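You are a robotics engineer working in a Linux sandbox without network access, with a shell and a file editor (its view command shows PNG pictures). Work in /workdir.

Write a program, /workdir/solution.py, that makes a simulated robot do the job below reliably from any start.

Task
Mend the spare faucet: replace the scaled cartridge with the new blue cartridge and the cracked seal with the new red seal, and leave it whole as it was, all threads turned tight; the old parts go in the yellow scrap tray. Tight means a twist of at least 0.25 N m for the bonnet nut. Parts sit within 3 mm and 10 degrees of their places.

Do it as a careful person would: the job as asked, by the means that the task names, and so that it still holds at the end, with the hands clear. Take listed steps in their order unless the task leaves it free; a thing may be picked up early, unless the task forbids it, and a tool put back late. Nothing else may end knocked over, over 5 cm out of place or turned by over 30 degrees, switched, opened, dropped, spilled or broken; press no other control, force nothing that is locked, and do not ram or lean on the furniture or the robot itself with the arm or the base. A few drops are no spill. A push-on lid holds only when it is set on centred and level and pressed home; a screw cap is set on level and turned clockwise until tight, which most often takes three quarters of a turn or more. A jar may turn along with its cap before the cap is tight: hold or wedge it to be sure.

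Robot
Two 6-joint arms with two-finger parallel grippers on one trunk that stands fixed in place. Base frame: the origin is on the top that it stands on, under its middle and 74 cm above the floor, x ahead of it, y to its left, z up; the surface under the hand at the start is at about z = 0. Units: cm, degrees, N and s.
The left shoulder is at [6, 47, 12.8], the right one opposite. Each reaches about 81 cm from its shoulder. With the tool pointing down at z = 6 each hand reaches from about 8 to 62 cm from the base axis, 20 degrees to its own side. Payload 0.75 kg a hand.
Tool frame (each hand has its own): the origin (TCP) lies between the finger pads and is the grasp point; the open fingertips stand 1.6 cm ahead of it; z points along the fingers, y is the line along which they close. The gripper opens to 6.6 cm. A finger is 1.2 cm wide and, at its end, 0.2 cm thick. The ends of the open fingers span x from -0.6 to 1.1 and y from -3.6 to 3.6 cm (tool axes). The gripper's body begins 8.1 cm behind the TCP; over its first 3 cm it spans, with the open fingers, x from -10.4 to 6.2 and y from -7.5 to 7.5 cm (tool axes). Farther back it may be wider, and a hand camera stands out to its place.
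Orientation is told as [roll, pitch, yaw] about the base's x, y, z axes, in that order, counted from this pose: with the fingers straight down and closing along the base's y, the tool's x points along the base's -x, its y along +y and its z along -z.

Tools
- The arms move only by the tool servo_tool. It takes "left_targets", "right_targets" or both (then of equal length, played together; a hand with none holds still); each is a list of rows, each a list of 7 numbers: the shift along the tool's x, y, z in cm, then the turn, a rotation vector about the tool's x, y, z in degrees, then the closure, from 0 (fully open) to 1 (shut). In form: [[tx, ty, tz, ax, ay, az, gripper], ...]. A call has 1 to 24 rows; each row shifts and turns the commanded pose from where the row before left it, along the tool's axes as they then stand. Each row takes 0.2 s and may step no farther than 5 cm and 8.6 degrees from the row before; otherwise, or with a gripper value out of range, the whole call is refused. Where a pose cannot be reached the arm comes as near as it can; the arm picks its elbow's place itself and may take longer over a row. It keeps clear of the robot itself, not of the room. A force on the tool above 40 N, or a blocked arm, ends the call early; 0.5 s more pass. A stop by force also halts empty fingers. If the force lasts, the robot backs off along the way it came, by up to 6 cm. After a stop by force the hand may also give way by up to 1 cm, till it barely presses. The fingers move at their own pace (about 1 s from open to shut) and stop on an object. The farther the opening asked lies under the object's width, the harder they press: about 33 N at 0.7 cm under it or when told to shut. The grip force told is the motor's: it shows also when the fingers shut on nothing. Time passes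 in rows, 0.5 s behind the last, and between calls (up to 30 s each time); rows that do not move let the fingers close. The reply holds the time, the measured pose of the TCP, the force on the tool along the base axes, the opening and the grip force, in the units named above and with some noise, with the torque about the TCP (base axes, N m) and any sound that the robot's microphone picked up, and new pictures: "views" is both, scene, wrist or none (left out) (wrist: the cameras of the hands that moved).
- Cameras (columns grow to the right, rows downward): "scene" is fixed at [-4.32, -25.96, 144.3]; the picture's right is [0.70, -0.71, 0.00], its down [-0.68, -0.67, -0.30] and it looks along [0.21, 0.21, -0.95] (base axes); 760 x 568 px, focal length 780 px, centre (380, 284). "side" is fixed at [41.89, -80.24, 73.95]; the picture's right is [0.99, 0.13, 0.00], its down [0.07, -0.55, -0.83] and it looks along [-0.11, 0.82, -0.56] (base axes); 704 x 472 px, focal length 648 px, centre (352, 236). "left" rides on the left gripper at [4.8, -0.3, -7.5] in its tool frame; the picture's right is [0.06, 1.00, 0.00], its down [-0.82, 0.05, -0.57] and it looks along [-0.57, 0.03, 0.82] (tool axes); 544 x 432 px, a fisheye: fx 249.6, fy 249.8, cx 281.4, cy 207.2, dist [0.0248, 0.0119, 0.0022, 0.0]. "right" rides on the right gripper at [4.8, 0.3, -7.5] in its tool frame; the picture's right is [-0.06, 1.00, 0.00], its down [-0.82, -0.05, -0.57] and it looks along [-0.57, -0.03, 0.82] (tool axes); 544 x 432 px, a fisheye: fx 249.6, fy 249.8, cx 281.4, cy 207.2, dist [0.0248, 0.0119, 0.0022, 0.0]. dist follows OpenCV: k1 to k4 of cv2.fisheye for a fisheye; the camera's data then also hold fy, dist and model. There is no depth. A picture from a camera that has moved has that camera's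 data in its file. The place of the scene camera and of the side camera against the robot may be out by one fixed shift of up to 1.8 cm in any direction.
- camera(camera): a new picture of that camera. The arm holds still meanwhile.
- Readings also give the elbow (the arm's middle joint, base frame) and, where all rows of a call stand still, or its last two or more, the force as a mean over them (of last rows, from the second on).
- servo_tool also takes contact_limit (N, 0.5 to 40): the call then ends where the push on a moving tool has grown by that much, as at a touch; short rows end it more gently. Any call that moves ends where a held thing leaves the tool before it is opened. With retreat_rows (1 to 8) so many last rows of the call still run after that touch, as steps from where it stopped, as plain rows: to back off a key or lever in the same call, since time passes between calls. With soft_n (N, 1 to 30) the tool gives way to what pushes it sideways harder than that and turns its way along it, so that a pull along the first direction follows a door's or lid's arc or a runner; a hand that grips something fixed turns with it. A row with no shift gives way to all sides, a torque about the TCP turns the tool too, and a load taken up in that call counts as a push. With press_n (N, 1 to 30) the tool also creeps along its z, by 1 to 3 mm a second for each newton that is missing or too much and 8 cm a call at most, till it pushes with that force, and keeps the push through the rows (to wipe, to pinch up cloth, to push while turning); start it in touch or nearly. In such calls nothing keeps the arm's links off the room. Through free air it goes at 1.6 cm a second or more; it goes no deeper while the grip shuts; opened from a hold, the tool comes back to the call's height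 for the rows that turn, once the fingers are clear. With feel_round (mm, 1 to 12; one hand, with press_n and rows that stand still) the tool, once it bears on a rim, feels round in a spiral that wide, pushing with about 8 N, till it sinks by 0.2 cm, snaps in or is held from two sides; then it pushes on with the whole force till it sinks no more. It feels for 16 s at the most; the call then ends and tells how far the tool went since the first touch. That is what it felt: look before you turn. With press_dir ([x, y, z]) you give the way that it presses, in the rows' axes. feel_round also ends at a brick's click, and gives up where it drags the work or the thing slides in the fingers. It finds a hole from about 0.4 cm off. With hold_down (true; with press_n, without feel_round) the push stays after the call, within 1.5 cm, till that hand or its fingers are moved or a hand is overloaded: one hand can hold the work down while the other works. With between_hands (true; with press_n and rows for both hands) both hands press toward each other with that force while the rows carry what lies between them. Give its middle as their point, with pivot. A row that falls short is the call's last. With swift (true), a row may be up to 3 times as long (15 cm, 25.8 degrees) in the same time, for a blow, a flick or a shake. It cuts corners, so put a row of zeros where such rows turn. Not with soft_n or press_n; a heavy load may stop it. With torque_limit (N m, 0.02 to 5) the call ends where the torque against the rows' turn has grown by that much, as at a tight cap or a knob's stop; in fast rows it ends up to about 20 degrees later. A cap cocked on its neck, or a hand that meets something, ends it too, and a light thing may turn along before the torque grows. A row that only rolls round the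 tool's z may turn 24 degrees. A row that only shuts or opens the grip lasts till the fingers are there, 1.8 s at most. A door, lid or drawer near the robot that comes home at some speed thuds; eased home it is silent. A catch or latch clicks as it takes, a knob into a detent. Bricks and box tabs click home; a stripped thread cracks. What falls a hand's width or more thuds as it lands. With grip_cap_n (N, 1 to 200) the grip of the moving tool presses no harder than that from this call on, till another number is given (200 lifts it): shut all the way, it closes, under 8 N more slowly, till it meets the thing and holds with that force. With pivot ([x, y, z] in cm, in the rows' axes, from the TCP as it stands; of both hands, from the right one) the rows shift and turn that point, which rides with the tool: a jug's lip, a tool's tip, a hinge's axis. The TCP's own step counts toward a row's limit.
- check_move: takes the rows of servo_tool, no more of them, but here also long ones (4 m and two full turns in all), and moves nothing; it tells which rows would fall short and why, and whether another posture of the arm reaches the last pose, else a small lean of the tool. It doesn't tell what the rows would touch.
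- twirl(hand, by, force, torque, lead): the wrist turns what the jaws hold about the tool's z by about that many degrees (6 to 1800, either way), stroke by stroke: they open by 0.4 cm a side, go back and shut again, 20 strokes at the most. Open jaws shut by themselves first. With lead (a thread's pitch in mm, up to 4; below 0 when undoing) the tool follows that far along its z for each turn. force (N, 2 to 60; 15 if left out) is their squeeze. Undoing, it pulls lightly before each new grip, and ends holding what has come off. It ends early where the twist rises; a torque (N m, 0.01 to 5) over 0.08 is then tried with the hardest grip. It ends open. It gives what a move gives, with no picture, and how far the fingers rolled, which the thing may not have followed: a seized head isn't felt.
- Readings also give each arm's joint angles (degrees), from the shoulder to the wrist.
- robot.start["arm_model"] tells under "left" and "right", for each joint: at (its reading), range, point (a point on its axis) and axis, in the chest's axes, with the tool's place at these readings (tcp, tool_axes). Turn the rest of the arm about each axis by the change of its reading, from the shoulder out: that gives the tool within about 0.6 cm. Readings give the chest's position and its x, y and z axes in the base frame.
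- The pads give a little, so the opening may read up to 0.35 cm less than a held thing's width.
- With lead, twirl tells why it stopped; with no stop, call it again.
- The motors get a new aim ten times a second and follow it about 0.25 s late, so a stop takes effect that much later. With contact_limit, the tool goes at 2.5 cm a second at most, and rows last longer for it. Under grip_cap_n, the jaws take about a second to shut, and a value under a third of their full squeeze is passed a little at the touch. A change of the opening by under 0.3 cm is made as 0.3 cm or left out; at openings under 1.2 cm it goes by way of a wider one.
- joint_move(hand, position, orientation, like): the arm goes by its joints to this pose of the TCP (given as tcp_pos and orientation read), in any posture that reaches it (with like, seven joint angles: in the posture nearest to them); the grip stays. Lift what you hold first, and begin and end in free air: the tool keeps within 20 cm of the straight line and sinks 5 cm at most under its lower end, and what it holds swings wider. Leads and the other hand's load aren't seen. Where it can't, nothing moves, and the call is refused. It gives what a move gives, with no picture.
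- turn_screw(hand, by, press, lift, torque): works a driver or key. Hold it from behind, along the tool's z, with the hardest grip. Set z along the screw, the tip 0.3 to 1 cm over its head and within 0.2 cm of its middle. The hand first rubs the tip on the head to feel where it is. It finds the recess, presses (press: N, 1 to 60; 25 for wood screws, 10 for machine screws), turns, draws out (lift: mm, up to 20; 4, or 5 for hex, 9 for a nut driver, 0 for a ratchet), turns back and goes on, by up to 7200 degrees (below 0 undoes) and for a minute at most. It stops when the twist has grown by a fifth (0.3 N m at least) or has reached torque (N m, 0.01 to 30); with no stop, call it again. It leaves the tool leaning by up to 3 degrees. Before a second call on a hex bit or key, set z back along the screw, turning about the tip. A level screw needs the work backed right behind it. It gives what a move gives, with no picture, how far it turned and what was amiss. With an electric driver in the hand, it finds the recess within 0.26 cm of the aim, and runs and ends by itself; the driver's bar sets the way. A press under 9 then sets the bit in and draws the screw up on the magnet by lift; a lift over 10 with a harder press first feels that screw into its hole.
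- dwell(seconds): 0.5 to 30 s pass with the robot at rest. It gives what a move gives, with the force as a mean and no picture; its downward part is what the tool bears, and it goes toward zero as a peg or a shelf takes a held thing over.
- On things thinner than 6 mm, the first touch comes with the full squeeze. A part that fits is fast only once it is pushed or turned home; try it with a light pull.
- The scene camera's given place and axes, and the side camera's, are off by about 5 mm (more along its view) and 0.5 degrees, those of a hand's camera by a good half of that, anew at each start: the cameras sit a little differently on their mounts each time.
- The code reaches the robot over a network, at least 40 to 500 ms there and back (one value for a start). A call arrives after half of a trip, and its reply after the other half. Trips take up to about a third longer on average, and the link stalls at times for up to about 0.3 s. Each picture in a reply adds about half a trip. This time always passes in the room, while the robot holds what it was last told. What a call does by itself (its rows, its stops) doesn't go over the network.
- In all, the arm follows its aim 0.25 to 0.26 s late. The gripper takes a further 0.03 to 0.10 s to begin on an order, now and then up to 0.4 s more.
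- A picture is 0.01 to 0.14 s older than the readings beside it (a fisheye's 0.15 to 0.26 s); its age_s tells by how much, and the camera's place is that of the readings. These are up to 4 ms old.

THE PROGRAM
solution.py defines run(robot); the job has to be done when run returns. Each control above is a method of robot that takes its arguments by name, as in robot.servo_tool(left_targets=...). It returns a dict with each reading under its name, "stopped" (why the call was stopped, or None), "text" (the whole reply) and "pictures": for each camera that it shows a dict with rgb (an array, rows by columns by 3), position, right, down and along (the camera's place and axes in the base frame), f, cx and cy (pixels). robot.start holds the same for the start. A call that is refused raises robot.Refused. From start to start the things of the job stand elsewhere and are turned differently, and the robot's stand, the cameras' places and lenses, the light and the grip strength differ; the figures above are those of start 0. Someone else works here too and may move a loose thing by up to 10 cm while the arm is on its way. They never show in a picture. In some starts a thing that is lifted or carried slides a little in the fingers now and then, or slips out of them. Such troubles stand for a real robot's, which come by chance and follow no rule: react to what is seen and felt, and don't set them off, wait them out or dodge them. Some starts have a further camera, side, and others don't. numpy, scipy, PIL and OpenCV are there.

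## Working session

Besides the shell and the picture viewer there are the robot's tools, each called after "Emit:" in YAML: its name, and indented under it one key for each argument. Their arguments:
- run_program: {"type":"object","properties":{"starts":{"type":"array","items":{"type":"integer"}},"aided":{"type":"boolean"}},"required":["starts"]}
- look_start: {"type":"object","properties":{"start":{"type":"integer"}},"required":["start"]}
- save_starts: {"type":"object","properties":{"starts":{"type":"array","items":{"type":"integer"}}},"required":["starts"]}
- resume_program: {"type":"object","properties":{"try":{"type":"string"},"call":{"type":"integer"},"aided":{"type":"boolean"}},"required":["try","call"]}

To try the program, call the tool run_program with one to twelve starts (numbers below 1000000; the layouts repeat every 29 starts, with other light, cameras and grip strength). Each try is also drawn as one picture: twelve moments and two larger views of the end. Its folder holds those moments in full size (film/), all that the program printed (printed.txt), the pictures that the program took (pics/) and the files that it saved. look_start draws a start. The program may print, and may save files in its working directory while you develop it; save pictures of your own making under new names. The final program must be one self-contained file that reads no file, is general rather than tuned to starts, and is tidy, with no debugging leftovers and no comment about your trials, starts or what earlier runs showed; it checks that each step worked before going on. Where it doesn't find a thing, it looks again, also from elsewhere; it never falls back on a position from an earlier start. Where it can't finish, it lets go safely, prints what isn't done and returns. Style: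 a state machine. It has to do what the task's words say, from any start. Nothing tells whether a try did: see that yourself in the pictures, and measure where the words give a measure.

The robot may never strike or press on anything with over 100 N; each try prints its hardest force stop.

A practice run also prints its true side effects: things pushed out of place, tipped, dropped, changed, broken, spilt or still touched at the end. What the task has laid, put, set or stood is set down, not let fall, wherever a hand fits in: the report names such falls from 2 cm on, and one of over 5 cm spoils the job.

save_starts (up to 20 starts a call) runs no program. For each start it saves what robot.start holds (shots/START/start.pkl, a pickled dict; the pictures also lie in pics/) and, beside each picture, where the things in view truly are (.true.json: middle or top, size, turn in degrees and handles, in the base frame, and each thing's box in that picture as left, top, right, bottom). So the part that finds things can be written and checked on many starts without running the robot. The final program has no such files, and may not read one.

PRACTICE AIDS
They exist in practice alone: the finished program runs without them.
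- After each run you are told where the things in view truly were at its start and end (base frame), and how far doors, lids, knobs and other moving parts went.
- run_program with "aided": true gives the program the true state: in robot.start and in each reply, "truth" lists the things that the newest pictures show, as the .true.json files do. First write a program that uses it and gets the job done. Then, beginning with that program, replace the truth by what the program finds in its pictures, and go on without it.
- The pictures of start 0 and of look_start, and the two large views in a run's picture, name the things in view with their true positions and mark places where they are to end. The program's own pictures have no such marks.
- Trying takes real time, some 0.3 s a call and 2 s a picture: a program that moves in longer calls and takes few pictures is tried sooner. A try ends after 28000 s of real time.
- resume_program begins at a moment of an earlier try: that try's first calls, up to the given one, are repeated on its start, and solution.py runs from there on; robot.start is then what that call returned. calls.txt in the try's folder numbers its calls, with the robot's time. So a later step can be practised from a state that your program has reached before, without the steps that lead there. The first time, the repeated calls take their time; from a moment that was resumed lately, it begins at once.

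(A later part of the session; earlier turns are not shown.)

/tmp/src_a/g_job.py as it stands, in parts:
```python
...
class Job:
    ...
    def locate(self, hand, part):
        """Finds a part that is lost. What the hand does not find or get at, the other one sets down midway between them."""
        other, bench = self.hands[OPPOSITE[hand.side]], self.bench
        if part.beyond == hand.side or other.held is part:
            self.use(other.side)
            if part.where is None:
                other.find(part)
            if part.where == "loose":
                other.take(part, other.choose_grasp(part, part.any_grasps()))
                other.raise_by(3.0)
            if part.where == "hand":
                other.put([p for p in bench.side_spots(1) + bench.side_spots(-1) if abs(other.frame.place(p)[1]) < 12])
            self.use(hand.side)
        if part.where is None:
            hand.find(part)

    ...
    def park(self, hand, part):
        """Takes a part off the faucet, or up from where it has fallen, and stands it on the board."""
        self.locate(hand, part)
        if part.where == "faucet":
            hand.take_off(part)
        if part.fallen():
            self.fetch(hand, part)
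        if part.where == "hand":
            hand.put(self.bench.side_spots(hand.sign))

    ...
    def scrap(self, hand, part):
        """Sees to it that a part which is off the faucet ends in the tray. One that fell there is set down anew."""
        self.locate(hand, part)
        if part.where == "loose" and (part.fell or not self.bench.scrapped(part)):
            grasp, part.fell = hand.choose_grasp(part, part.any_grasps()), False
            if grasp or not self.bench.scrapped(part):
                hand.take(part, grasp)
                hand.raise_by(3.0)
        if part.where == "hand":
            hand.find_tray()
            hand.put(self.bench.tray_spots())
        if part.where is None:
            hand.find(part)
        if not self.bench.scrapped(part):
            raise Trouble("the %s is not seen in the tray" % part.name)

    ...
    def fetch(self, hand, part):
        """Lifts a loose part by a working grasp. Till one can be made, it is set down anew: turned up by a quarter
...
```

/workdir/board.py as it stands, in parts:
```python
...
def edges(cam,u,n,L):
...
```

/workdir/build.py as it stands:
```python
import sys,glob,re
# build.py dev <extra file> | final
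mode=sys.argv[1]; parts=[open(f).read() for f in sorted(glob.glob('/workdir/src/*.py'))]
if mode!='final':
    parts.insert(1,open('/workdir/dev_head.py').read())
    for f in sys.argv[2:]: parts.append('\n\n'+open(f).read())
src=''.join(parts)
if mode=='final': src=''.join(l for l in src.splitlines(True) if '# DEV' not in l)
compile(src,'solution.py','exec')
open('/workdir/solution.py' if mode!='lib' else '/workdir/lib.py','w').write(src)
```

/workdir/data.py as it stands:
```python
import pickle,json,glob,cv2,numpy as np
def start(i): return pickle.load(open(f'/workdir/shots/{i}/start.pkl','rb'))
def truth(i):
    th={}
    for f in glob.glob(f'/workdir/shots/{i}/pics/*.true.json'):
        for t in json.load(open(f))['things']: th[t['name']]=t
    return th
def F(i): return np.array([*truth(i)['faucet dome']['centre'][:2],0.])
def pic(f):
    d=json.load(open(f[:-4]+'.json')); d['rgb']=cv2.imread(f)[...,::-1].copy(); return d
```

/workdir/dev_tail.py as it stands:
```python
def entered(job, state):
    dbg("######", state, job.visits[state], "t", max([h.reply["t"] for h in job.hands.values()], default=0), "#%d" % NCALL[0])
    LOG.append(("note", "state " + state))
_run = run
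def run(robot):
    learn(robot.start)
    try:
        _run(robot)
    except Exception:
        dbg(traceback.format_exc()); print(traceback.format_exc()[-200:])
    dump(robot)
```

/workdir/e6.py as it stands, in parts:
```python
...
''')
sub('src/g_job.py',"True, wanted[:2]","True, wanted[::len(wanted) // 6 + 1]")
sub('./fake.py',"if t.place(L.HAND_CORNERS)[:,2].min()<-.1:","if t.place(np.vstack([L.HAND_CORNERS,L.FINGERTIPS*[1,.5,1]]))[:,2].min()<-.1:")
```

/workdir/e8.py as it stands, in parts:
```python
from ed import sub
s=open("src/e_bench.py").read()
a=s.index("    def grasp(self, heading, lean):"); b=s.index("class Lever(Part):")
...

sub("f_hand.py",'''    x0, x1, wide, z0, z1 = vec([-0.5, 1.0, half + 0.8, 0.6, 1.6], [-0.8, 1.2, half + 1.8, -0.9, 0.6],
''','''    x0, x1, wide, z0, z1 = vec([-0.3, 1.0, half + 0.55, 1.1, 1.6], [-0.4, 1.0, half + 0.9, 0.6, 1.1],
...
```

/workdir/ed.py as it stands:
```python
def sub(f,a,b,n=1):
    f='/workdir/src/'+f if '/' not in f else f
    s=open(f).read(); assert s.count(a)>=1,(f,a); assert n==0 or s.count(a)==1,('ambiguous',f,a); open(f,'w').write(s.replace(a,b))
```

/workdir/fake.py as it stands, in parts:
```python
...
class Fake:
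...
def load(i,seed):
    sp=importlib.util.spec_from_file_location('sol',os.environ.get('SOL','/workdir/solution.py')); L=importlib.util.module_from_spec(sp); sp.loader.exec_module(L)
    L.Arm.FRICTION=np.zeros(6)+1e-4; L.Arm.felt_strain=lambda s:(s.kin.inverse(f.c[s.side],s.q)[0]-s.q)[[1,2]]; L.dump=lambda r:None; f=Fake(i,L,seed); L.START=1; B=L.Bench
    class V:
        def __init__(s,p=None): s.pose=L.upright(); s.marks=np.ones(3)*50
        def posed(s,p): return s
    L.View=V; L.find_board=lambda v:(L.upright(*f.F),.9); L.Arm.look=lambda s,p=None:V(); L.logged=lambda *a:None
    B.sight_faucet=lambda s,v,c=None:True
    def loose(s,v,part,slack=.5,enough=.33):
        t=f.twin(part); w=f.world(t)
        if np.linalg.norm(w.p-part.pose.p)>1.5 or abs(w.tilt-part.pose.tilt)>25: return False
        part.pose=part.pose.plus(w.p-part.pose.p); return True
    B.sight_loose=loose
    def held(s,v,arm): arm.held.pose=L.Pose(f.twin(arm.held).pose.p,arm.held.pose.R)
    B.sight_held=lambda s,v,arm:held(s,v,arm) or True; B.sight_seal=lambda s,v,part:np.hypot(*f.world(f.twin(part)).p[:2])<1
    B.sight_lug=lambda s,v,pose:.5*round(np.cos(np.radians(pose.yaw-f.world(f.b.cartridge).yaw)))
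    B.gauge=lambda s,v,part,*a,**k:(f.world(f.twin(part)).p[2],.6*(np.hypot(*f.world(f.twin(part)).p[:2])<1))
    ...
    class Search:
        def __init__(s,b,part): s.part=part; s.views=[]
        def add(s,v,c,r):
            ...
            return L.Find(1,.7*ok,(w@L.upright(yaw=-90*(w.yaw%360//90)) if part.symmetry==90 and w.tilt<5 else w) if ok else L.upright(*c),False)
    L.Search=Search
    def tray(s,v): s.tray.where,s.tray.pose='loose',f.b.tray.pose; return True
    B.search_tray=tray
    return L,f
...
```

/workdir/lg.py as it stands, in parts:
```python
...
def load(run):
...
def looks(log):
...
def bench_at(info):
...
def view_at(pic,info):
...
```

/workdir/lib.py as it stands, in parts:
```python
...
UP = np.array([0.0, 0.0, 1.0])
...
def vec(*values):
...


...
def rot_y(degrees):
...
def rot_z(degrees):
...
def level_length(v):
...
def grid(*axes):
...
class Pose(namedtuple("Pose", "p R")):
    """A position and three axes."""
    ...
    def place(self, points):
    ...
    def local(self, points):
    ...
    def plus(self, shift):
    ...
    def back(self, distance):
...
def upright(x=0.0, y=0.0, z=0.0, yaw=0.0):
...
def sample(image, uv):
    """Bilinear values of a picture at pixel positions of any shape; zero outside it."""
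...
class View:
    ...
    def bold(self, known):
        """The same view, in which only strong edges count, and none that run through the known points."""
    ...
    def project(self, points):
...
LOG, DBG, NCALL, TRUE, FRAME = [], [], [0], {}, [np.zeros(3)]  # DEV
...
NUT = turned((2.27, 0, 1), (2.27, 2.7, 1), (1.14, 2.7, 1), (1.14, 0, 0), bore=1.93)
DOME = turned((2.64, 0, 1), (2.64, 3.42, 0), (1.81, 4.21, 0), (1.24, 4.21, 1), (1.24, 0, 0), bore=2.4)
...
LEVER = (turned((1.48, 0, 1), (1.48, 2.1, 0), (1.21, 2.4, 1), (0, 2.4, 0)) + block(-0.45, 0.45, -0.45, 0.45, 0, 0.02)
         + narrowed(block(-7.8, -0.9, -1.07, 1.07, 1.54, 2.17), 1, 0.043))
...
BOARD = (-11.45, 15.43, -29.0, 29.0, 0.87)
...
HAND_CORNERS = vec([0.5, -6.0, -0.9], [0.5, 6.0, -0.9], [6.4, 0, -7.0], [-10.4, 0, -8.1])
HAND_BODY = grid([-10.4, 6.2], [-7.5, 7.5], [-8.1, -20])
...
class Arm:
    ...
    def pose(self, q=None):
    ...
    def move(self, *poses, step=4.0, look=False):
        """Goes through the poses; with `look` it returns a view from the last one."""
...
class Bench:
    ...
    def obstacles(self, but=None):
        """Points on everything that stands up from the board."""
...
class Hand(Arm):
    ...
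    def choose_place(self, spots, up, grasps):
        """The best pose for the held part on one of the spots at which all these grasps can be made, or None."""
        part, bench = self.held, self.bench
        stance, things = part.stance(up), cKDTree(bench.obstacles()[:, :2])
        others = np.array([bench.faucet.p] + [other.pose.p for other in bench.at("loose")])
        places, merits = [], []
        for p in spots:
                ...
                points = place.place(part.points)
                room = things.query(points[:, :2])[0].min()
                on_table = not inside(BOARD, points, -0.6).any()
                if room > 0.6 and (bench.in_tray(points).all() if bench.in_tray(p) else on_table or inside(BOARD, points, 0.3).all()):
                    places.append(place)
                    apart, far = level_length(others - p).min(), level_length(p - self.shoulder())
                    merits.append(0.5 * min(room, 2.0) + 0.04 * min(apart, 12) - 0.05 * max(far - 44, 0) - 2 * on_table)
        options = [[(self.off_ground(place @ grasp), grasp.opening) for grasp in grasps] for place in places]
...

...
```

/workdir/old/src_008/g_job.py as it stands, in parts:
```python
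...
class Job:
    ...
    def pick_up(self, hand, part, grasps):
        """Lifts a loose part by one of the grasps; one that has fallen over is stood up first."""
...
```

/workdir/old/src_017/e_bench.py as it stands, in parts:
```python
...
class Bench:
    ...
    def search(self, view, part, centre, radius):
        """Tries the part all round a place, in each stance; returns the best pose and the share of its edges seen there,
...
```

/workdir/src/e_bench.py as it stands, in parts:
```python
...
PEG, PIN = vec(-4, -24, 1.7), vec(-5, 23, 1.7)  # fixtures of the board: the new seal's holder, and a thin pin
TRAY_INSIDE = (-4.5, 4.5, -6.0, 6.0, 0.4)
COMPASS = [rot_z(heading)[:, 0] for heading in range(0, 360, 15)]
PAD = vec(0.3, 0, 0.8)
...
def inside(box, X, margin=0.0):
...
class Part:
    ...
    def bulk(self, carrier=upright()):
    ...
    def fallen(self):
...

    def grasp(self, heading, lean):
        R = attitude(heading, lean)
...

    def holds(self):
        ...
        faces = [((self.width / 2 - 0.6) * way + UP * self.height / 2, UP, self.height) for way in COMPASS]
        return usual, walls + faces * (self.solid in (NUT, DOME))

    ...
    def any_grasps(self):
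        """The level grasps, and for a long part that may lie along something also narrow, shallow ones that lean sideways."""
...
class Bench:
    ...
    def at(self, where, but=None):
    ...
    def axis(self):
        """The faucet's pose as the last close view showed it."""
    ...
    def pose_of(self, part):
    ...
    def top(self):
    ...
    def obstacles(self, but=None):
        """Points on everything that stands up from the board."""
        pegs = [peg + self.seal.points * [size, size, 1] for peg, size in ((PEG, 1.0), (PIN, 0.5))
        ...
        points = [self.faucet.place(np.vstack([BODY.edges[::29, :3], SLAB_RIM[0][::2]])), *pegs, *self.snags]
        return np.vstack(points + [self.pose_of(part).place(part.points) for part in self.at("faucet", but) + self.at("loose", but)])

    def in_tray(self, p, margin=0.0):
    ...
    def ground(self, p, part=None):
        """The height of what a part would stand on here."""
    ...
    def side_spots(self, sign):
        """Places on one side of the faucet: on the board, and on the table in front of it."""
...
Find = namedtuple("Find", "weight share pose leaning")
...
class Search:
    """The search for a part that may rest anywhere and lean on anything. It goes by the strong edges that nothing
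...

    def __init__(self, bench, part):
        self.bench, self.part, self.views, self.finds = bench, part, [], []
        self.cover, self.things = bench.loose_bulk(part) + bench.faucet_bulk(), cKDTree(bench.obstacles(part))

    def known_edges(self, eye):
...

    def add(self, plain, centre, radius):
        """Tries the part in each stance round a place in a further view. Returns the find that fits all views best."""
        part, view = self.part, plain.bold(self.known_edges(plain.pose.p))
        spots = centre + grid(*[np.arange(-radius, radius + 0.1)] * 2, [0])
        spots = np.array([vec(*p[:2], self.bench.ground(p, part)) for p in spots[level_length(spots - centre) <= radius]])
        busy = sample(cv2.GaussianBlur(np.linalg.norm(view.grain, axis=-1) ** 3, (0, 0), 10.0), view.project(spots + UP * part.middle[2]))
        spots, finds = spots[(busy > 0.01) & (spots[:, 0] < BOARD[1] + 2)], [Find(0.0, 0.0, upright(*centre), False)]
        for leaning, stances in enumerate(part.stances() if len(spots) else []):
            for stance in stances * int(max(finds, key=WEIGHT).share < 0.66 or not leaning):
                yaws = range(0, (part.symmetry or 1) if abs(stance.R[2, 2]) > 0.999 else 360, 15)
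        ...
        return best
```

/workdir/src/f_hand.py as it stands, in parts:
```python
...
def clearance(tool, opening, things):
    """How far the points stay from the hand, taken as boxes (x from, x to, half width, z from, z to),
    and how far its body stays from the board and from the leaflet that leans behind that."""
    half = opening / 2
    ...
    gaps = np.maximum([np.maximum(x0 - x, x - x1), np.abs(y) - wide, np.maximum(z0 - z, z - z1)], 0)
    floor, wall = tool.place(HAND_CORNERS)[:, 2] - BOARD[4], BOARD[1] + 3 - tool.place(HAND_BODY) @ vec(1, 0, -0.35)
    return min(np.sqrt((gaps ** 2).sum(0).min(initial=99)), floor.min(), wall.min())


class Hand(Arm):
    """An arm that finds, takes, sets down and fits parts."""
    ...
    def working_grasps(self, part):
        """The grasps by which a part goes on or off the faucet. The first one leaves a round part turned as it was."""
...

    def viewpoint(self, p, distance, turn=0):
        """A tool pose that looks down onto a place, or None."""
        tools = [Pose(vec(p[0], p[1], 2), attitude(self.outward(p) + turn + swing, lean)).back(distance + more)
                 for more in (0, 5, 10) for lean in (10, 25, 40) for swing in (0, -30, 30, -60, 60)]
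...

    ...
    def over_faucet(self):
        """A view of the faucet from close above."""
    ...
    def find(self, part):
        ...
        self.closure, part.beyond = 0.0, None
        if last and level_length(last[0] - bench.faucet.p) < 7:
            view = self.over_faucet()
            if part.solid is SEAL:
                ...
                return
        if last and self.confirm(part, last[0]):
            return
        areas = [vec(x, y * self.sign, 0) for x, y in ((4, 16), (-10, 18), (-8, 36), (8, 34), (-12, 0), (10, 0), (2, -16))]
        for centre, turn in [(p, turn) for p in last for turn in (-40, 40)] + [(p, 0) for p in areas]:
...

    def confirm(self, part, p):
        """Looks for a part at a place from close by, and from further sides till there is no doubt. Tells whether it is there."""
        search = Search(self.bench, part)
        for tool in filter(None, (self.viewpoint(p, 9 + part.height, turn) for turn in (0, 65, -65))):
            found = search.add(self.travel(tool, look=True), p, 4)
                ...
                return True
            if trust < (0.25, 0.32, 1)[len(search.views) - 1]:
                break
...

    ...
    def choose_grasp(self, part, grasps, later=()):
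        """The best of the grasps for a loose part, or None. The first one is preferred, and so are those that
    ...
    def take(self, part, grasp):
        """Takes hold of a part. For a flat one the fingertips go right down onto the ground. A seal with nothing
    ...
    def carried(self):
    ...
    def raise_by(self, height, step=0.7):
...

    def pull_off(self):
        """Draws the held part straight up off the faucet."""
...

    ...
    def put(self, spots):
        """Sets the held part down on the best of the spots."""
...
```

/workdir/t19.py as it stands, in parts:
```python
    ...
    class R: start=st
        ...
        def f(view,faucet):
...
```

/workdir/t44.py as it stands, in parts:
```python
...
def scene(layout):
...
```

```bash
cd /workdir && cat > e9.py <<'EOF'
from ed import sub
# --- search on top of the faucet
sub('e_bench.py','''    def __init__(self, bench, part):
        self.bench, self.part, self.views, self.finds = bench, part, [], []
''','''    def __init__(self, bench, part):
        self.bench, self.part, self.views, self.finds = bench, part, [], []
        self.stances, self.height = part.stances(), 2.0
''')
sub('e_bench.py','''    def add(self, plain, centre, radius):
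        """Tries the part in each stance round a place in a further view. Returns the find that fits all views best."""
        part, view = self.part, plain.bold(self.known_edges(plain.pose.p))
        spots = centre + grid(*[np.arange(-radius, radius + 0.1)] * 2, [0])
        spots = np.array([vec(*p[:2], self.bench.ground(p, part)) for p in spots[level_length(spots - centre) <= radius]])
        busy = sample(cv2.GaussianBlur(np.linalg.norm(view.grain, axis=-1) ** 3, (0, 0), 10.0), view.project(spots + UP * part.middle[2]))
        spots, finds = spots[(busy > 0.01) & (spots[:, 0] < BOARD[1] + 2)], [Find(0.0, 0.0, upright(*centre), False)]
        for leaning, stances in enumerate(part.stances() if len(spots) else []):
''','''    def spots(self, view, centre, radius):
        """The places on the ground round a centre at which the view shows any edges."""
        spots = centre + grid(*[np.arange(-radius, radius + 0.1)] * 2, [0])
        spots = np.array([vec(*p[:2], self.bench.ground(p, self.part)) for p in spots[level_length(spots - centre) <= radius]])
        busy = sample(cv2.GaussianBlur(np.linalg.norm(view.grain, axis=-1) ** 3, (0, 0), 10.0), view.project(spots + UP * self.part.middle[2]))
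        return spots[(busy > 0.01) & (spots[:, 0] < BOARD[1] + 2)]

    def add(self, plain, centre, radius):
        """Tries the part in each stance round a place in a further view. Returns the find that fits all views best."""
        part, view = self.part, plain.bold(self.known_edges(plain.pose.p))
        spots, finds = self.spots(view, centre, radius), [Find(0.0, 0.0, upright(*centre), False)]
        for leaning, stances in enumerate(self.stances if len(spots) else []):
''')
s=open('src/e_bench.py').read()
s+='''

class TopSearch(Search):
    """The search for a part that has caught askew on top of the faucet."""

    def __init__(self, bench, part):
        super().__init__(bench, part)
        self.stances, self.height = [[], self.stances[0][:1] + self.stances[1]], bench.top() - 1

    def spots(self, view, centre, radius):
        span = np.arange(-1.6, 1.7, 0.8) * (1 + level_length(self.part.middle) / 2.5)
        return self.bench.axis().place(grid(span, span, self.bench.top() - np.arange(0, 5, 0.8)))

    def grounded(self, view, pose):
        return pose
'''
open('src/e_bench.py','w').write(s)
sub('e_bench.py','''        return np.vstack(points + [self.pose_of(part).place(part.points) for part in self.at("faucet", but) + self.at("loose", but)])
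''','''        points = np.vstack(points + [self.pose_of(part).place(part.points) for part in self.at("faucet", but) + self.at("loose", but)])
        return points[~np.any([test(points) for test in but.bulk().bulk], 0)] if but and but.perched() else points
''')
sub('e_bench.py','''        """Points on everything that stands up from the board."""''','''        """Points on everything that stands up from the board, but for one part and what that is slipped over."""''')
sub('e_bench.py','''    def grasp(self, heading, lean):''','''    def perched(self):
        return self.where == "loose" and self.pose.place(self.middle)[2] > 9

    def grasp(self, heading, lean):''')
sub('f_hand.py','''    def viewpoint(self, p, distance, turn=0):
        """A tool pose that looks down onto a place, or None."""
        tools = [Pose(vec(p[0], p[1], 2), attitude''','''    def viewpoint(self, p, distance, turn=0, height=2.0):
        """A tool pose that looks down onto a place, or None."""
        tools = [Pose(vec(p[0], p[1], height), attitude''')
sub('f_hand.py','''        if last and level_length(last[0] - bench.faucet.p) < 7:
            view = self.over_faucet()''','''        at_faucet = last and level_length(last[0] - bench.faucet.p) < 7
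        if at_faucet:
            view = self.over_faucet()''')
sub('f_hand.py','''        if last and self.confirm(part, last[0]):
            return
''','''        if last and self.confirm(part, last[0]) or at_faucet and self.confirm(part, bench.faucet.p, TopSearch):
            return
''')
sub('f_hand.py','''    def confirm(self, part, p):''','''    def confirm(self, part, p, kind=Search):''')
sub('f_hand.py','''        search = Search(self.bench, part)
        for tool in filter(None, (self.viewpoint(p, 9 + part.height, turn) for turn in (0, 65, -65))):''','''        search = kind(self.bench, part)
        for tool in filter(None, (self.viewpoint(p, 9 + part.height, turn, search.height) for turn in (0, 65, -65))):''')
sub('g_job.py','''        if part.fallen():
            self.fetch(hand, part)
        if part.where == "hand":
            hand.put(self.bench.side_spots(hand.sign))''','''        if part.fallen() or part.perched():
            self.fetch(hand, part)
        if part.where == "hand":
            hand.put(self.bench.side_spots(hand.sign))''')
# --- drawing out from under the spout
sub('f_hand.py','''    def pull_off(self):''','''    def pick_up(self, part, grasp, height=3.0):
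        """Takes a loose part and lifts it. What lies under the spout is first drawn out sideways."""
        self.take(part, grasp)
        faucet = self.bench.faucet
        points, side = faucet.local(self.carried().place(part.points)), np.sign(faucet.local(self.pose().back(2).p)[1])
        under = inside(UNDER_SPOUT, points) & (points[:, 2] < UNDER_SPOUT[4])
        if under.any():
            way_out = UNDER_SPOUT[3] - (side * points[points[:, 0] > UNDER_SPOUT[0], 1]).min()
            self.move(self.pose().plus(side * way_out * faucet.R[:, 1] + 0.5 * UP), step=0.7)
        self.raise_by(height)

    def pull_off(self):''')
sub('e_bench.py','''TRAY_INSIDE = (-4.5, 4.5, -6.0, 6.0, 0.4)
''','''TRAY_INSIDE, UNDER_SPOUT = (-4.5, 4.5, -6.0, 6.0, 0.4), (-9.6, 0.0, -1.6, 1.6, 7.0)
''')
sub('g_job.py','''                other.take(part, other.choose_grasp(part, part.any_grasps()))
                other.raise_by(3.0)
''','''                other.pick_up(part, other.choose_grasp(part, part.any_grasps()))
''')
sub('g_job.py','''                hand.take(part, grasp)
                hand.raise_by(3.0)
''','''                hand.pick_up(part, grasp)
''')
EOF
PYTHONPATH=. python3 e9.py; grep -n "def fetch" -A32 src/g_job.py
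```

```text
148:    def fetch(self, hand, part):
149-        """Lifts a loose part by a working grasp. Till one can be made, it is set down anew: turned up by a quarter
150-        if it has fallen over, or else where the hand gets at it. So is one that has twice failed to go on."""
151-        grasps = hand.working_grasps(part)
152-        if hand.held is part and not part.detour:
153-            part.misfits += 1
154-            part.detour, part.wanted = part.misfits % 2 == 0, grasps[::len(grasps) // 6 + 1]
155-        for _ in range(6):
156-            if hand.held is part and part.detour:
157-                hand.put(self.bench.side_spots(hand.sign))
158-                if not part.wanted:
159-                    part.where = None
160-            self.locate(hand, part)
161-            if part.where != "loose":
162-                return
163-            fallen = part.fallen()
164-            if part.solid is CARTRIDGE and not fallen:
165-                hand.find_lug(part)
166-            wanted = part.righting_grasps() if fallen else grasps
167-            grasp = hand.choose_grasp(part, wanted)
168-            if grasp is None:
169-                hand.take(part, hand.choose_grasp(part, part.any_grasps(), wanted))
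170-                part.detour, part.wanted = True, wanted[::len(wanted) // 6 + 1]
171-            else:
172-                hand.take(part, grasp)
173-                if fallen:
174-                    part.detour, part.up = True, unit(part.up * (part.up @ grasp.R[:, 2]) - grasp.R[:, 2])
175-            hand.raise_by(9.0 if fallen and part.solid is LEVER else 3.0)
176-        raise Trouble("the %s cannot be got into the hand as it is needed" % part.name)
177-
178-    def refit(self, hand, part):
179-        """Brings a part onto the faucet and lets it go there."""
180-        self.fetch(hand, part)
```

```bash
cd /workdir && cat > e9.py <<'EOF'
from ed import sub
sub('f_hand.py','''    def pick_up(self, part, grasp, height=3.0):
        """Takes a loose part and lifts it. What lies under the spout is first drawn out sideways."""
        self.take(part, grasp)
        faucet = self.bench.faucet
        points, side = faucet.local(self.carried().place(part.points)), np.sign(faucet.local(self.pose().back(2).p)[1])
        under = inside(UNDER_SPOUT, points) & (points[:, 2] < UNDER_SPOUT[4])
        if under.any():
''','''    def lift(self, height=3.0):
        """Lifts the loose part that was just taken. What lies under the spout is first drawn out sideways."""
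        faucet = self.bench.faucet
        points, side = faucet.local(self.carried().place(self.held.points)), np.sign(faucet.local(self.pose().back(2).p)[1])
        if (inside(UNDER_SPOUT, points) & (points[:, 2] < UNDER_SPOUT[4])).any():
''')
sub('g_job.py','''                other.pick_up(part, other.choose_grasp(part, part.any_grasps()))
''','''                other.take(part, other.choose_grasp(part, part.any_grasps()))
                other.lift()
''')
sub('g_job.py','''                hand.pick_up(part, grasp)
''','''                hand.take(part, grasp)
                hand.lift()
''')
sub('g_job.py','''            hand.raise_by(9.0 if fallen and part.solid is LEVER else 3.0)''','''            hand.lift(9.0 if fallen and part.solid is LEVER else 3.0)''')
# --- resting on the old seal
sub('f_hand.py','''        """The best pose for the held part on one of the spots at which all these grasps can be made, or None."""
        part, bench = self.held, self.bench
        stance, things = part.stance(up), cKDTree(bench.obstacles()[:, :2])
''','''        """The best pose for the held part on one of the spots at which all these grasps can be made, or None.
        For want of room it may rest on the old seal."""
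        part, bench = self.held, self.bench
        stance, things = part.stance(up), [cKDTree(bench.obstacles(but)[:, :2]) for but in (None, bench.old_seal)]
''')
sub('f_hand.py','''                room = things.query(points[:, :2])[0].min()
                on_table = not inside(BOARD, points, -0.6).any()
                if room > 0.6 and (''','''                room, needed_room = (tree.query(points[:, :2])[0].min() for tree in things)
                on_table = not inside(BOARD, points, -0.6).any()
                if needed_room > 0.6 and (''')
sub('f_hand.py','''- 0.05 * max(far - 44, 0) - 2 * on_table)''','''- 0.05 * max(far - 44, 0) - 2 * on_table - 4 * (room < 0.6))''')
EOF
PYTHONPATH=. python3 e9.py; python3 build.py lib; python3 build.py dev dev_tail.py
cat > t48.py <<'EOF'
from lg import *
import lib, time
from lib import *
st,log=load('020_start326'); ls=[(p,i) for s,sd,p,i in looks(log) if 480<i['t']<500 and sd=='left']
print([round(i['t']) for p,i in ls])
for order in ([0,1,2],[2,4,0],[4,2],[1,4]):
    b=bench_at(ls[0][1]); part=b.dome; part.where=None; S=TopSearch(b,part)
    lib.TRUE.update(ls[0][1]['truth'])
    for k in order:
        t0=time.process_time(); f=S.add(view_at(*ls[k]),np.zeros(3),4)
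        print(k,f.pose.R[:,2],'cpu %.1f'%(time.process_time()-t0))
print(ls[0][1]['truth']['faucet dome'])
# false positives: the same search where nothing is perched
for run,t0,t1,name in (('020_start341',578,600,'lever'),('020_start340',226,240,'old_cartridge')):
    st,log=load(run); ls=[(p,i) for s,sd,p,i in looks(log) if t0<i['t']<t1 and sd=='left']
    b=bench_at(ls[0][1]); part=getattr(b,name); part.where=None; S=TopSearch(b,part); lib.TRUE.update(ls[0][1]['truth'])
    for p,i in ls[:3]:
        t=time.process_time(); S.add(view_at(p,i),np.zeros(3),4); print('cpu %.1f'%(time.process_time()-t))
EOF
OMP_NUM_THREADS=1 python3 t48.py
```

```text
[481, 483, 487, 492, 496, 499]
  SEARCH dome 4 1 0.26 [-0.66  1.4  14.34] -28/22 1 T [-0.6  1.  10.6] -3/30
0 [-0.27  0.26  0.93] cpu 0.5
  SEARCH dome 4 2 0.58 [-0.52  0.93 14.  ] -16/29 True T [-0.6  1.  10.6] -3/30
1 [-0.25  0.41  0.88] cpu 2.6
  SEARCH dome 4 3 0.57 [-0.57  0.88 13.99] 6/30 True T [-0.6  1.  10.6] -3/30
2 [-0.28  0.42  0.86] cpu 4.5
  SEARCH dome 4 1 0.20 [-1.64  1.62 15.6 ] -75/109 1 T [-0.6  1.  10.6] -3/30
2 [-0.25  0.91 -0.32] cpu 0.6
  SEARCH dome 4 2 0.52 [-0.54  0.9  13.9 ] -0/28 1 T [-0.6  1.  10.6] -3/30
4 [-0.26  0.39  0.88] cpu 2.7
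  SEARCH dome 4 3 0.54 [-0.51  0.85 13.86] -16/29 True T [-0.6  1.  10.6] -3/30
0 [-0.25  0.41  0.88] cpu 4.4
  SEARCH dome 4 1 0.40 [-0.79  1.29 14.28] 1/21 1 T [-0.6  1.  10.6] -3/30
4 [-0.25  0.25  0.94] cpu 0.6
  SEARCH dome 4 2 0.52 [-0.56  0.92 14.02] -1/30 1 T [-0.6  1.  10.6] -3/30
2 [-0.28  0.41  0.87] cpu 3.0
  SEARCH dome 4 1 0.54 [-0.53  0.93 14.01] -1/29 1 T [-0.6  1.  10.6] -3/30
1 [-0.25  0.42  0.87] cpu 0.4
  SEARCH dome 4 2 0.53 [-0.53  0.95 13.9 ] 3/26 True T [-0.6  1.  10.6] -3/30
4 [-0.27  0.35  0.9 ] cpu 2.9
{'name': 'faucet dome', 'centre': [33.9, 6.0, 14.2], 'size': [5.2, 5.2, 4.2], 'yaw': -93.0, 'tilt': 30, 'foot_top_z': [10.6, 17.8], 'c': array([-0.6,  1. , 14.2]), 'new': True}
  SEARCH lever 4 1 0.26 [ 3.45  3.34 18.39] 79/145 1 T [-8.46  0.97  3.7 ] -151/178
cpu 3.1
  SEARCH lever 4 2 0.28 [ 2.7   0.82 16.94] -109/41 True T [-8.46  0.97  3.7 ] -151/178
cpu 6.3
  SEARCH lever 4 3 0.20 [-4.05 -2.6  15.91] 47/17 True T [-8.46  0.97  3.7 ] -151/178
cpu 8.3
  SEARCH scaled cartridge 4 1 0.19 [-0.6  -1.61 12.9 ] 30/91 1 T [-3.33  6.78  3.8 ] -31/90
cpu 0.5
  SEARCH scaled cartridge 4 2 0.08 [-0.52 -1.49 12.94] 30/90 1 T [-3.33  6.78  3.8 ] -31/90
cpu 2.6
  SEARCH scaled cartridge 4 3 0.10 [ 2.61  1.92 14.11] -145/59 1 T [-3.33  6.78  3.8 ] -31/90
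cpu 5.1
```

```bash
cd /workdir && cat > e9.py <<'EOF'
from ed import sub
sub('f_hand.py','''            if trust < (0.25, 0.32, 1)[len(search.views) - 1]:''','''            if trust < (0.25 * (kind is Search), 0.32, 1)[len(search.views) - 1]:''')
sub('/workdir/fake.py','''        def __init__(s,b,part): s.part=part; s.views=[]''','''        def __init__(s,b,part): s.part=part; s.views=[]; s.height=2''')
sub('/workdir/fake.py','''    L.Search=Search
''','''    L.Search=L.TopSearch=Search; L.Hand.confirm.__defaults__=(Search,)
''')
EOF
PYTHONPATH=. python3 e9.py; python3 build.py lib; python3 build.py dev dev_tail.py
cat > t49.py <<'EOF'
"""grasps and viewpoints for perched parts"""
import numpy as np, sys, time
from t44 import scene
from collections import Counter
res=Counter()
for layout in (0,1,2,3,5,7):
    L,f,job,b,hand=scene(layout); rng=np.random.RandomState(layout); b.tray.where,b.tray.pose='loose',f.b.tray.pose
    for k,(part,z,off) in enumerate([(b.lever,16,0),(b.dome,14,1),(b.nut,13.9,.8),(b.old_seal,13.5,.4),(b.old_cartridge,12.6,.3)]):
        h=hand if k<3 else job.hands['left']; h.may_pass=lambda poses:True
        part.where=None
        res[part.name,'views',sum(h.viewpoint(b.faucet.p,9+part.height,turn,b.top()-1) is not None for turn in (0,65,-65))]+=1
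        for j in range(8):
            d=rng.uniform(0,360); R=L.rot_z(d)@L.rot_y(-rng.uniform(10,32))@L.rot_z(-d+rng.uniform(-30,30))
            c=L.vec(0,0,z)+(R@L.UP)*[1,1,0]*2*off
            part.where,part.pose='loose',L.Pose(c-R@(L.UP*part.middle[2]),R)
            g=h.choose_grasp(part,h.working_grasps(part)) if k<3 else None
            res[part.name,'work' if g else 'any' if h.choose_grasp(part,part.any_grasps()) else None]+=1
        part.where=None
for k in sorted(res,key=str): print(k,res[k])
EOF
OMP_NUM_THREADS=1 python3 t49.py
```

```text
('bonnet nut', 'any') 8
('bonnet nut', 'views', 3) 6
('bonnet nut', 'work') 11
('bonnet nut', None) 29
('cracked seal', 'views', 3) 6
('cracked seal', None) 48
('dome', 'any') 4
('dome', 'views', 3) 6
('dome', 'work') 44
('lever', 'any') 21
('lever', 'views', 3) 6
('lever', 'work') 25
('lever', None) 2
('scaled cartridge', 'any') 48
('scaled cartridge', 'views', 3) 6
```

```bash
cd /workdir && cat > e9.py <<'EOF'
from ed import sub
sub('e_bench.py','''        return points[~np.any([test(points) for test in but.bulk().bulk], 0)] if but and but.perched() else points
''','''        return points[level_length(but.pose.local(points)) > but.width / 2] if but and but.perched() else points
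''')
sub('e_bench.py','''        return usual, walls + faces * (self.solid in (NUT, DOME))''','''        return usual, [] if self.perched() else walls + faces * (self.solid in (NUT, DOME))''')
EOF
PYTHONPATH=. python3 e9.py; python3 build.py lib; python3 build.py dev dev_tail.py; OMP_NUM_THREADS=1 python3 t49.py; OMP_NUM_THREADS=1 python3 t44.py 16
```

```text
('bonnet nut', 'views', 3) 6
('bonnet nut', 'work') 48
('cracked seal', 'any') 35
('cracked seal', 'views', 3) 6
('cracked seal', None) 13
('dome', 'any') 4
('dome', 'views', 3) 6
('dome', 'work') 44
('lever', 'any') 21
('lever', 'views', 3) 6
('lever', 'work') 25
('lever', None) 2
('scaled cartridge', 'any') 48
('scaled cartridge', 'views', 3) 6
lever {'own': 62, 'other': 2}
dome {'own': 61, 'other': 3}
bonnet nut {'own': 59, 'other': 4, None: 1}
cracked seal {'own': 60, 'other': 3, None: 1}
scaled cartridge {'own': 59, None: 4, 'other': 1}
new cartridge {'own': 63, None: 1}
new seal {'own': 63, 'other': 1}
('scaled cartridge', None, 0, [9.3, 28.7, 2.4], -184, 90)
('scaled cartridge', None, 2, [0.4, 24.6, 2.4], -254, 90)
('bonnet nut', None, 3, [7.1, 23.9, 2.6], -74, 180)
('cracked seal', None, 3, [-3.5, 13.6, 1.1], -208, 0)
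('scaled cartridge', None, 3, [9.1, 0.6, 2.4], 85, 90)
('scaled cartridge', None, 3, [8.9, 1.0, 2.4], 84, 90)
('new cartridge', None, 3, [-13.1, -4.1, 1.5], -116, 90)
```

```bash
cd /workdir && OMP_NUM_THREADS=1 timeout 560 python3 fake.py 0 2 4 13 12:1010 12:1011 3:1012 1:1021 5:1022 7:1031 9:1040 10:1051 11:1061 14:1070 15:1081 16:1092 17:1100 19:1101 20:1102 21:1051 2>&1 | cut -c1-420
```

```text
@@ 0 t 463 calls 263 pics 95 cpu 5 | -4,12h-73 -2,25h-23 10,10h-94 9,20h-24 6,24h-20 1,-26h-254 | OK | 
@@ 2 t 442 calls 250 pics 87 cpu 5 | 13,-24h23 -8,-18h48 2,-25h-1 8,20h-11 6,24h-39 | OK | 
@@ 4 t 481 calls 275 pics 99 cpu 6 | -1,15h-16 -2,25h-1 11,10h-99 9,20h-30 6,24h-27 -9,-16h-268 -9,-26h52 | OK | 
@@ 13 t 466 calls 264 pics 94 cpu 6 | 9,-16h34 -3,-13h48 3,-25h27 8,20h-11 6,24h-39 -9,-26h-262 | OK | 
@@ 12:1010 t 473 calls 272 pics 101 cpu 6 | -8,13h-56 10,10h-98 9,22h35 10,17h-30 -3,-18h62 -5,16h-80 | take the lever off: the lever slipped from the hand / OK | ['SLIP lever [ 1. 13.  1.] 11']
@@ 12:1011 t 566 calls 312 pics 119 cpu 8 | -2,12h-138 -5,29h63 -8,20h73 -4,12h-80 10,10h-98 -2,25h2 9,22h35 10,17h-30 -9,-27h-55 | take the lever off: the lever slipped from the hand / OK | ['SLIP lever [-8. 10.  3.] 178', 'topples [-0.71  0.71  0.  ]', 'topples [-0.71  0.    0.71]']
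@@ 3:1012 t 546 calls 303 pics 113 cpu 7 | -10,23h-256 -5,28h89 -4,12h-79 -2,25h-1 11,10h-99 9,20h-30 6,24h-27 8,-27h-54 | take the lever off: the lever slipped from the hand / OK | ['SLIP lever [ 2. 11.  2.] 90', 'topples [-0.71 -0.    0.71]']
@@ 1:1021 t 503 calls 278 pics 102 cpu 6 | -5,12h-89 10,10h-77 -1,25h-14 12,10h73 9,20h-39 6,24h-38 | take the dome off: the dome slipped from the hand / OK | ['SLIP dome [9. 8. 4.] 90']
@@ 5:1022 t 567 calls 316 pics 119 cpu 9 | -3,12h-53 -19,13h45 -2,25h-158 -2,26h-68 -2,25h-8 -2,18h43 9,20h-35 6,24h-33 6,-20h-231 | take the dome off: the dome slipped from the hand / OK | ['SLIP dome [-1. 18.  5.] 180', 'hand hits lever [ 4.5 27.8 10.6]', 'hand hits new cartridge [ 4.5 27.8 10.6]', 'hand hits new seal [ 4.5 27.8 10.6]', 'hand hits tray [ 4.5 27.8 10.6]']
@@ 7:1031 t 464 calls 265 pics 95 cpu 5 | -1,15h-15 -2,25h-1 11,10h-99 9,20h-30 6,24h-27 8,-27h-54 | OK | 
@@ 9:1040 t 451 calls 254 pics 89 cpu 5 | -5,12h-89 -2,25h-14 12,10h73 9,20h-39 6,24h-38 | OK | 
@@ 10:1051 t 457 calls 255 pics 88 cpu 5 | -5,12h-89 -2,25h-14 12,10h73 9,20h-39 6,24h-38 | OK | 
@@ 11:1061 t 457 calls 255 pics 89 cpu 5 | -5,12h-89 -2,25h-14 12,10h73 9,20h-39 6,24h-37 | OK | 
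@@ 14:1070 t 462 calls 264 pics 95 cpu 5 | -1,15h-15 -2,25h-1 11,10h-99 9,20h-30 6,24h-27 8,-27h-54 | OK | 
@@ 15:1081 t 465 calls 263 pics 95 cpu 5 | -4,12h-73 -2,25h-23 10,10h-94 9,19h-25 7,23h-21 1,-27h-254 | OK | 
@@ 16:1092 t 591 calls 327 pics 122 cpu 9 | -5,12h-89 -2,25h-14 -16,16h-121 -8,23h0 10,10h-77 -18,29h43 12,10h73 9,20h-39 6,24h-37 1,-26h-261 | take the nut off: the bonnet nut slipped from the hand / OK | ['SLIP bonnet nut [16.  9.  3.] 180']
@@ 17:1100 t 478 calls 267 pics 95 cpu 5 | -5,12h-89 -2,25h-14 12,10h73 7,21h-10 9,17h-42 | scrap the cracked seal: the cracked seal slipped from the hand / OK | ['SLIP cracked seal [ 7. 18.  1.] 0']
@@ 19:1101 t 484 calls 267 pics 96 cpu 5 | -5,12h-89 -2,25h-14 12,10h73 7,21h-11 10,24h-34 | scrap the cracked seal: the cracked seal slipped from the hand / OK | ['SLIP cracked seal [ 0. 13.  1.] 0']
@@ 20:1102 t 466 calls 263 pics 93 cpu 5 | -5,12h-89 -2,25h-14 12,10h73 9,20h-9 6,24h-37 | scrap the cracked seal: the cracked seal slipped from the hand / OK | ['SLIP cracked seal [ 1. 11.  1.] 0']
@@ 21:1051 t 440 calls 251 pics 88 cpu 5 | 9,-16h34 -3,-13h48 3,-25h27 8,20h-11 6,24h-39 | OK | 
```

```bash
cd /workdir && grep -n '!!!\|==\|chose' /tmp/fake_5:1022.txt | cut -c1-160 | sed -n 1,50p
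```

```text
4:  chose 0 of 45 room 9.9 twist 0
8:== seized lever t 11.6 #1 l [ 0.02  0.01 16.75] h0 l20 w 2.9 F [0.0, 1.2, -0.5] -0.02
9:== pulled off t 13.6 #1 l [ 0.03  0.01 19.1 ] h0 l20 w 2.9 F [0.0, 1.2, -0.5] -0.02
11:  chose 117 of 493 room 1.6 twist 0
16:== down lever t 21.4 #2 l [-3.12 12.3   3.25] h-53 l30 w 2.9 F [0.0, 1.2, -0.5] -0.02
20:== seized dome t 30.2 #2 l [ 0.   -0.   13.25] h-58 l19 w 5.220000000000001 F [0.0, 1.2, -0.5] -0.02
21:== pulled off t 33.6 #2 l [ 0.01 -0.   20.29] h-58 l19 w 5.220000000000001 F [0.0, 1.2, -0.5] -0.02
23:  chose 32 of 228 room 2.1 twist 37
24:!!! SLIP dome [-1. 18.  5.] 180
27:== find dome t 36.0 #3 l [ 0.76  9.43 21.31] h-39 l19 w 6.6 F [0.0, 1.2, -0.5] -0.02
29:  chose 0 of 45 room 6.6 twist 0
31:  chose 0 of 45 room 9.9 twist 46
33:  chose 0 of 45 room 9.9 twist 0
35:  chose 8 of 192 room 0.8 twist 48
38:== seized dome t 51.0 #7 l [-0.46 17.7   3.12] h12 l30 w 5.21 F [0.0, 1.2, -0.5] -0.02
40:  chose 160 of 224 room 0.8 twist 115
45:== down dome t 60.6 #8 l [-18.53  13.48   2.25] h45 l29 w 5.21 F [0.0, 1.2, -0.5] -0.02
47:  chose 36 of 48 room 0.8 twist 27
50:== seized dome t 73.6 #9 l [-18.99  13.45   2.44] h-89 l52 w 5.21 F [0.0, 1.2, -0.5] -0.02
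52:  chose 39 of 251 room 1.8 twist 99
58:== down dome t 86.2 #10 l [-1.72 25.31  3.91] h-158 l37 w 5.21 F [0.0, 1.2, -0.5] -0.02
59:== find dome t 88.8 #10 l [-4.59 24.19  7.85] h-158 l37 w 6.6 F [0.0, 1.2, -0.5] -0.02
61:  chose 0 of 45 room 9.9 twist 0
63:  chose 1 of 2 room 0.4 twist 44
64:!!! hand hits lever [ 4.5 27.8 10.6]
65:!!! hand hits new cartridge [ 4.5 27.8 10.6]
66:!!! hand hits new seal [ 4.5 27.8 10.6]
67:!!! hand hits tray [ 4.5 27.8 10.6]
68:!!! hand hits bonnet nut [ 4.5 27.8 10.6]
69:!!! hand hits cracked seal [ 4.5 27.8 10.6]
70:!!! hand hits scaled cartridge [ 4.5 27.8 10.6]
71:!!! hand hits body [ 4.5 27.8 10.6]
72:!!! hand hits lever [ 4.5 27.8 10.6]
73:!!! hand hits new cartridge [ 4.5 27.8 10.6]
74:!!! hand hits new seal [ 4.5 27.8 10.6]
75:!!! hand hits tray [ 4.5 27.8 10.6]
76:!!! hand hits bonnet nut [ 4.5 27.8 10.6]
77:!!! hand hits cracked seal [ 4.5 27.8 10.6]
78:!!! hand hits scaled cartridge [ 4.5 27.8 10.6]
79:!!! hand hits body [ 4.5 27.8 10.6]
80:!!! hand hits lever [ 4.5 27.8 10.6]
81:!!! hand hits new cartridge [ 4.5 27.8 10.6]
82:!!! hand hits new seal [ 4.5 27.8 10.6]
83:!!! hand hits tray [ 4.5 27.8 10.6]
84:!!! hand hits bonnet nut [ 4.5 27.8 10.6]
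85:!!! hand hits cracked seal [ 4.5 27.8 10.6]
86:!!! hand hits scaled cartridge [ 4.5 27.8 10.6]
87:!!! hand hits body [ 4.5 27.8 10.6]
88:!!! hand hits lever [ 2.9 27.1  8.4]
89:!!! hand hits new cartridge [ 2.9 27.1  8.4]
```

```bash
cd /workdir && grep -n "HAND_BODY" src/*.py | cut -c1-150 && cat > e9.py <<'EOF'
from ed import sub
sub('f_hand.py','''    floor, wall = tool.place(HAND_CORNERS)[:, 2] - BOARD[4], BOARD[1] + 3 - tool.place(HAND_BODY) @ vec(1, 0, -0.35)
''','''    body = np.vstack([tool.place(HAND_BODY), tool.back(7).place(HAND_BODY)])
    floor, wall = tool.place(HAND_CORNERS)[:, 2] - BOARD[4], BOARD[1] + 3 - body @ vec(1, 0, -0.35)
''')
sub('f_hand.py','''    and how far its body stays from the board and from the leaflet that leans behind that."""''','''    and how far its body stays from the board and, on its way in, from the leaflet that leans behind that."""''')
EOF
PYTHONPATH=. python3 e9.py; python3 build.py lib; python3 build.py dev dev_tail.py; OMP_NUM_THREADS=1 python3 t47.py 12; OMP_NUM_THREADS=1 python3 t44.py 16 | head -8;  OMP_NUM_THREADS=1 timeout 400 python3 fake.py 0 2 4 13 8 18 26 5:1022 16:1092 1:1021 2>&1 | cut -c1-420
```

```text
src/d_arm.py:9:HAND_BODY = grid([-10.4, 6.2], [-7.5, 7.5], [-8.1, -20])
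src/f_hand.py:15:    floor, wall = tool.place(HAND_CORNERS)[:, 2] - BOARD[4], BOARD[1] + 3 - tool.place(HAND_BODY) @ vec(1, 0, -0.35)
lever {'own': 39, 'other': 6, None: 3} cpu max 0.7
dome {'own': 48} cpu max 0.6
bonnet nut {'own': 47, 'other': 1} cpu max 0.3
cracked seal {'own': 36, 'other': 11, None: 1} cpu max 0.5
new cartridge {'own': 44, 'other': 4} cpu max 0.2
new seal {'other': 13, 'own': 31, None: 4} cpu max 0.5
lever {'own': 62, 'other': 2}
dome {'own': 61, 'other': 3}
bonnet nut {'own': 59, 'other': 4, None: 1}
cracked seal {'own': 60, 'other': 3, None: 1}
scaled cartridge {'own': 59, None: 4, 'other': 1}
new cartridge {'own': 63, None: 1}
new seal {'own': 63, 'other': 1}
('scaled cartridge', None, 0, [9.3, 28.7, 2.4], -184, 90)
@@ 0 t 463 calls 263 pics 95 cpu 5 | -4,12h-73 -2,25h-23 10,10h-94 9,20h-24 6,24h-20 1,-26h-254 | OK | 
@@ 2 t 442 calls 250 pics 87 cpu 5 | 13,-24h23 -8,-18h48 2,-25h-1 8,20h-11 6,24h-39 | OK | 
@@ 4 t 481 calls 275 pics 99 cpu 6 | -1,15h-16 -2,25h-1 11,10h-99 9,20h-30 6,24h-27 -9,-16h-268 -9,-26h52 | OK | 
@@ 13 t 466 calls 264 pics 94 cpu 5 | 9,-16h34 -3,-13h48 3,-25h27 8,20h-11 6,24h-39 -9,-26h-262 | OK | 
@@ 8 t 497 calls 279 pics 99 cpu 6 | -5,12h-89 -2,25h-14 12,10h73 9,20h-39 6,24h-37 9,-24h-234 -9,-26h54 | OK | 
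@@ 18 t 484 calls 275 pics 99 cpu 6 | -3,12h-53 -2,25h-8 -2,18h43 9,20h-35 6,24h-33 6,-20h68 -9,-25h47 | OK | 
@@ 26 t 469 calls 266 pics 94 cpu 5 | -5,12h-89 -2,25h-14 12,10h73 9,20h-39 6,24h-37 12,-21h36 | OK | 
@@ 5:1022 t 591 calls 329 pics 124 cpu 9 | -3,12h-53 -19,13h45 -2,25h-158 -2,26h-68 -2,26h-188 -2,25h-8 -2,18h43 9,20h-35 6,24h-33 6,-20h-231 | take the dome off: the dome slipped from the hand / OK | ['SLIP dome [-1. 18.  5.] 180']
@@ 16:1092 t 591 calls 327 pics 122 cpu 9 | -5,12h-89 -2,25h-14 -16,16h-121 -8,23h0 10,10h-77 -18,29h43 12,10h73 9,20h-39 6,24h-37 1,-26h-261 | take the nut off: the bonnet nut slipped from the hand / OK | ['SLIP bonnet nut [16.  9.  3.] 180']
@@ 1:1021 t 503 calls 278 pics 102 cpu 6 | -5,12h-89 10,10h-77 -1,25h-14 12,10h73 9,20h-39 6,24h-38 | take the dome off: the dome slipped from the hand / OK | ['SLIP dome [9. 8. 4.] 90']
```

```bash
cd /workdir && grep -c "" runs/0{16,17,18,19,20}_start*/dbg.txt | wc -l; grep -H "slipped" runs/0{11,12,13,14,15,16,17,18,19,20}_start*/dbg.txt | cut -c1-140; grep -l FELL runs/0{17,18,19,20}_start*/dbg.txt | wc -l
```

```text
54
runs/011_start4/dbg.txt:TROUBLE lever_off the lever slipped from the hand
runs/011_start49/dbg.txt:TROUBLE scrap_seal the cracked seal slipped from the hand
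runs/011_start9/dbg.txt:TROUBLE fit_cartridge the new cartridge slipped from the hand
runs/014_start36/dbg.txt:TROUBLE nut_off the bonnet nut slipped from the hand
runs/014_start41/dbg.txt:TROUBLE scrap_seal the cracked seal slipped from the hand
runs/016_start207/dbg.txt:TROUBLE fit_cartridge the new cartridge slipped from the hand
runs/017_start14/dbg.txt:TROUBLE nut_off the bonnet nut slipped from the hand
runs/017_start23/dbg.txt:    raise Trouble("the %s slipped from the hand" % part.name)
runs/017_start23/dbg.txt:<run_path>.Trouble: the bonnet nut slipped from the hand
runs/018_start11/dbg.txt:TROUBLE recover the bonnet nut slipped from the hand
runs/018_start14/dbg.txt:TROUBLE recover the cracked seal slipped from the hand
runs/019_start290/dbg.txt:TROUBLE lever_off the lever slipped from the hand
runs/019_start290/dbg.txt:TROUBLE scrap_seal the cracked seal slipped from the hand
runs/019_start291/dbg.txt:TROUBLE dome_off the dome slipped from the hand
runs/019_start292/dbg.txt:TROUBLE nut_off the bonnet nut slipped from the hand
runs/019_start292/dbg.txt:TROUBLE scrap_seal the cracked seal slipped from the hand
runs/019_start293/dbg.txt:TROUBLE scrap_seal the cracked seal slipped from the hand
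runs/019_start294/dbg.txt:TROUBLE scrap_cartridge the scaled cartridge slipped from the hand
runs/019_start296/dbg.txt:TROUBLE fit_cartridge the new cartridge slipped from the hand
runs/019_start299/dbg.txt:TROUBLE fit_seal the new seal slipped from the hand
runs/019_start300/dbg.txt:TROUBLE nut_on the bonnet nut slipped from the hand
runs/019_start303/dbg.txt:TROUBLE dome_off the dome slipped from the hand
runs/019_start303/dbg.txt:TROUBLE dome_on the dome slipped from the hand
runs/019_start304/dbg.txt:TROUBLE lever_on the lever slipped from the hand
runs/019_start304/dbg.txt:TROUBLE lever_on the lever slipped from the hand
runs/019_start307/dbg.txt:TROUBLE fit_seal the new seal slipped from the hand
runs/019_start310/dbg.txt:TROUBLE scrap_seal the cracked seal slipped from the hand
runs/020_start324/dbg.txt:TROUBLE lever_off the lever slipped from the hand
runs/020_start326/dbg.txt:TROUBLE scrap_seal the cracked seal slipped from the hand
runs/020_start326/dbg.txt:TROUBLE dome_on the dome slipped from the hand
runs/020_start330/dbg.txt:TROUBLE nut_on the bonnet nut slipped from the hand
runs/020_start334/dbg.txt:TROUBLE fit_cartridge the new cartridge slipped from the hand
runs/020_start337/dbg.txt:TROUBLE fit_seal the new seal slipped from the hand
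runs/020_start338/dbg.txt:TROUBLE scrap_seal the cracked seal slipped from the hand
runs/020_start340/dbg.txt:TROUBLE scrap_cartridge the scaled cartridge slipped from the hand
runs/020_start341/dbg.txt:TROUBLE scrap_seal the cracked seal slipped from the hand
runs/020_start341/dbg.txt:TROUBLE lever_on the lever slipped from the hand
runs/020_start342/dbg.txt:TROUBLE nut_off the bonnet nut slipped from the hand
runs/020_start344/dbg.txt:TROUBLE dome_off the dome slipped from the hand
runs/020_start345/dbg.txt:TROUBLE fit_cartridge the new cartridge slipped from the hand
runs/020_start347/dbg.txt:TROUBLE nut_off the bonnet nut slipped from the hand
44grep: runs/012_start*/dbg.txt: No such file or directory
grep: runs/013_start*/dbg.txt: No such file or directory
grep: runs/015_start*/dbg.txt: No such file or directory
```

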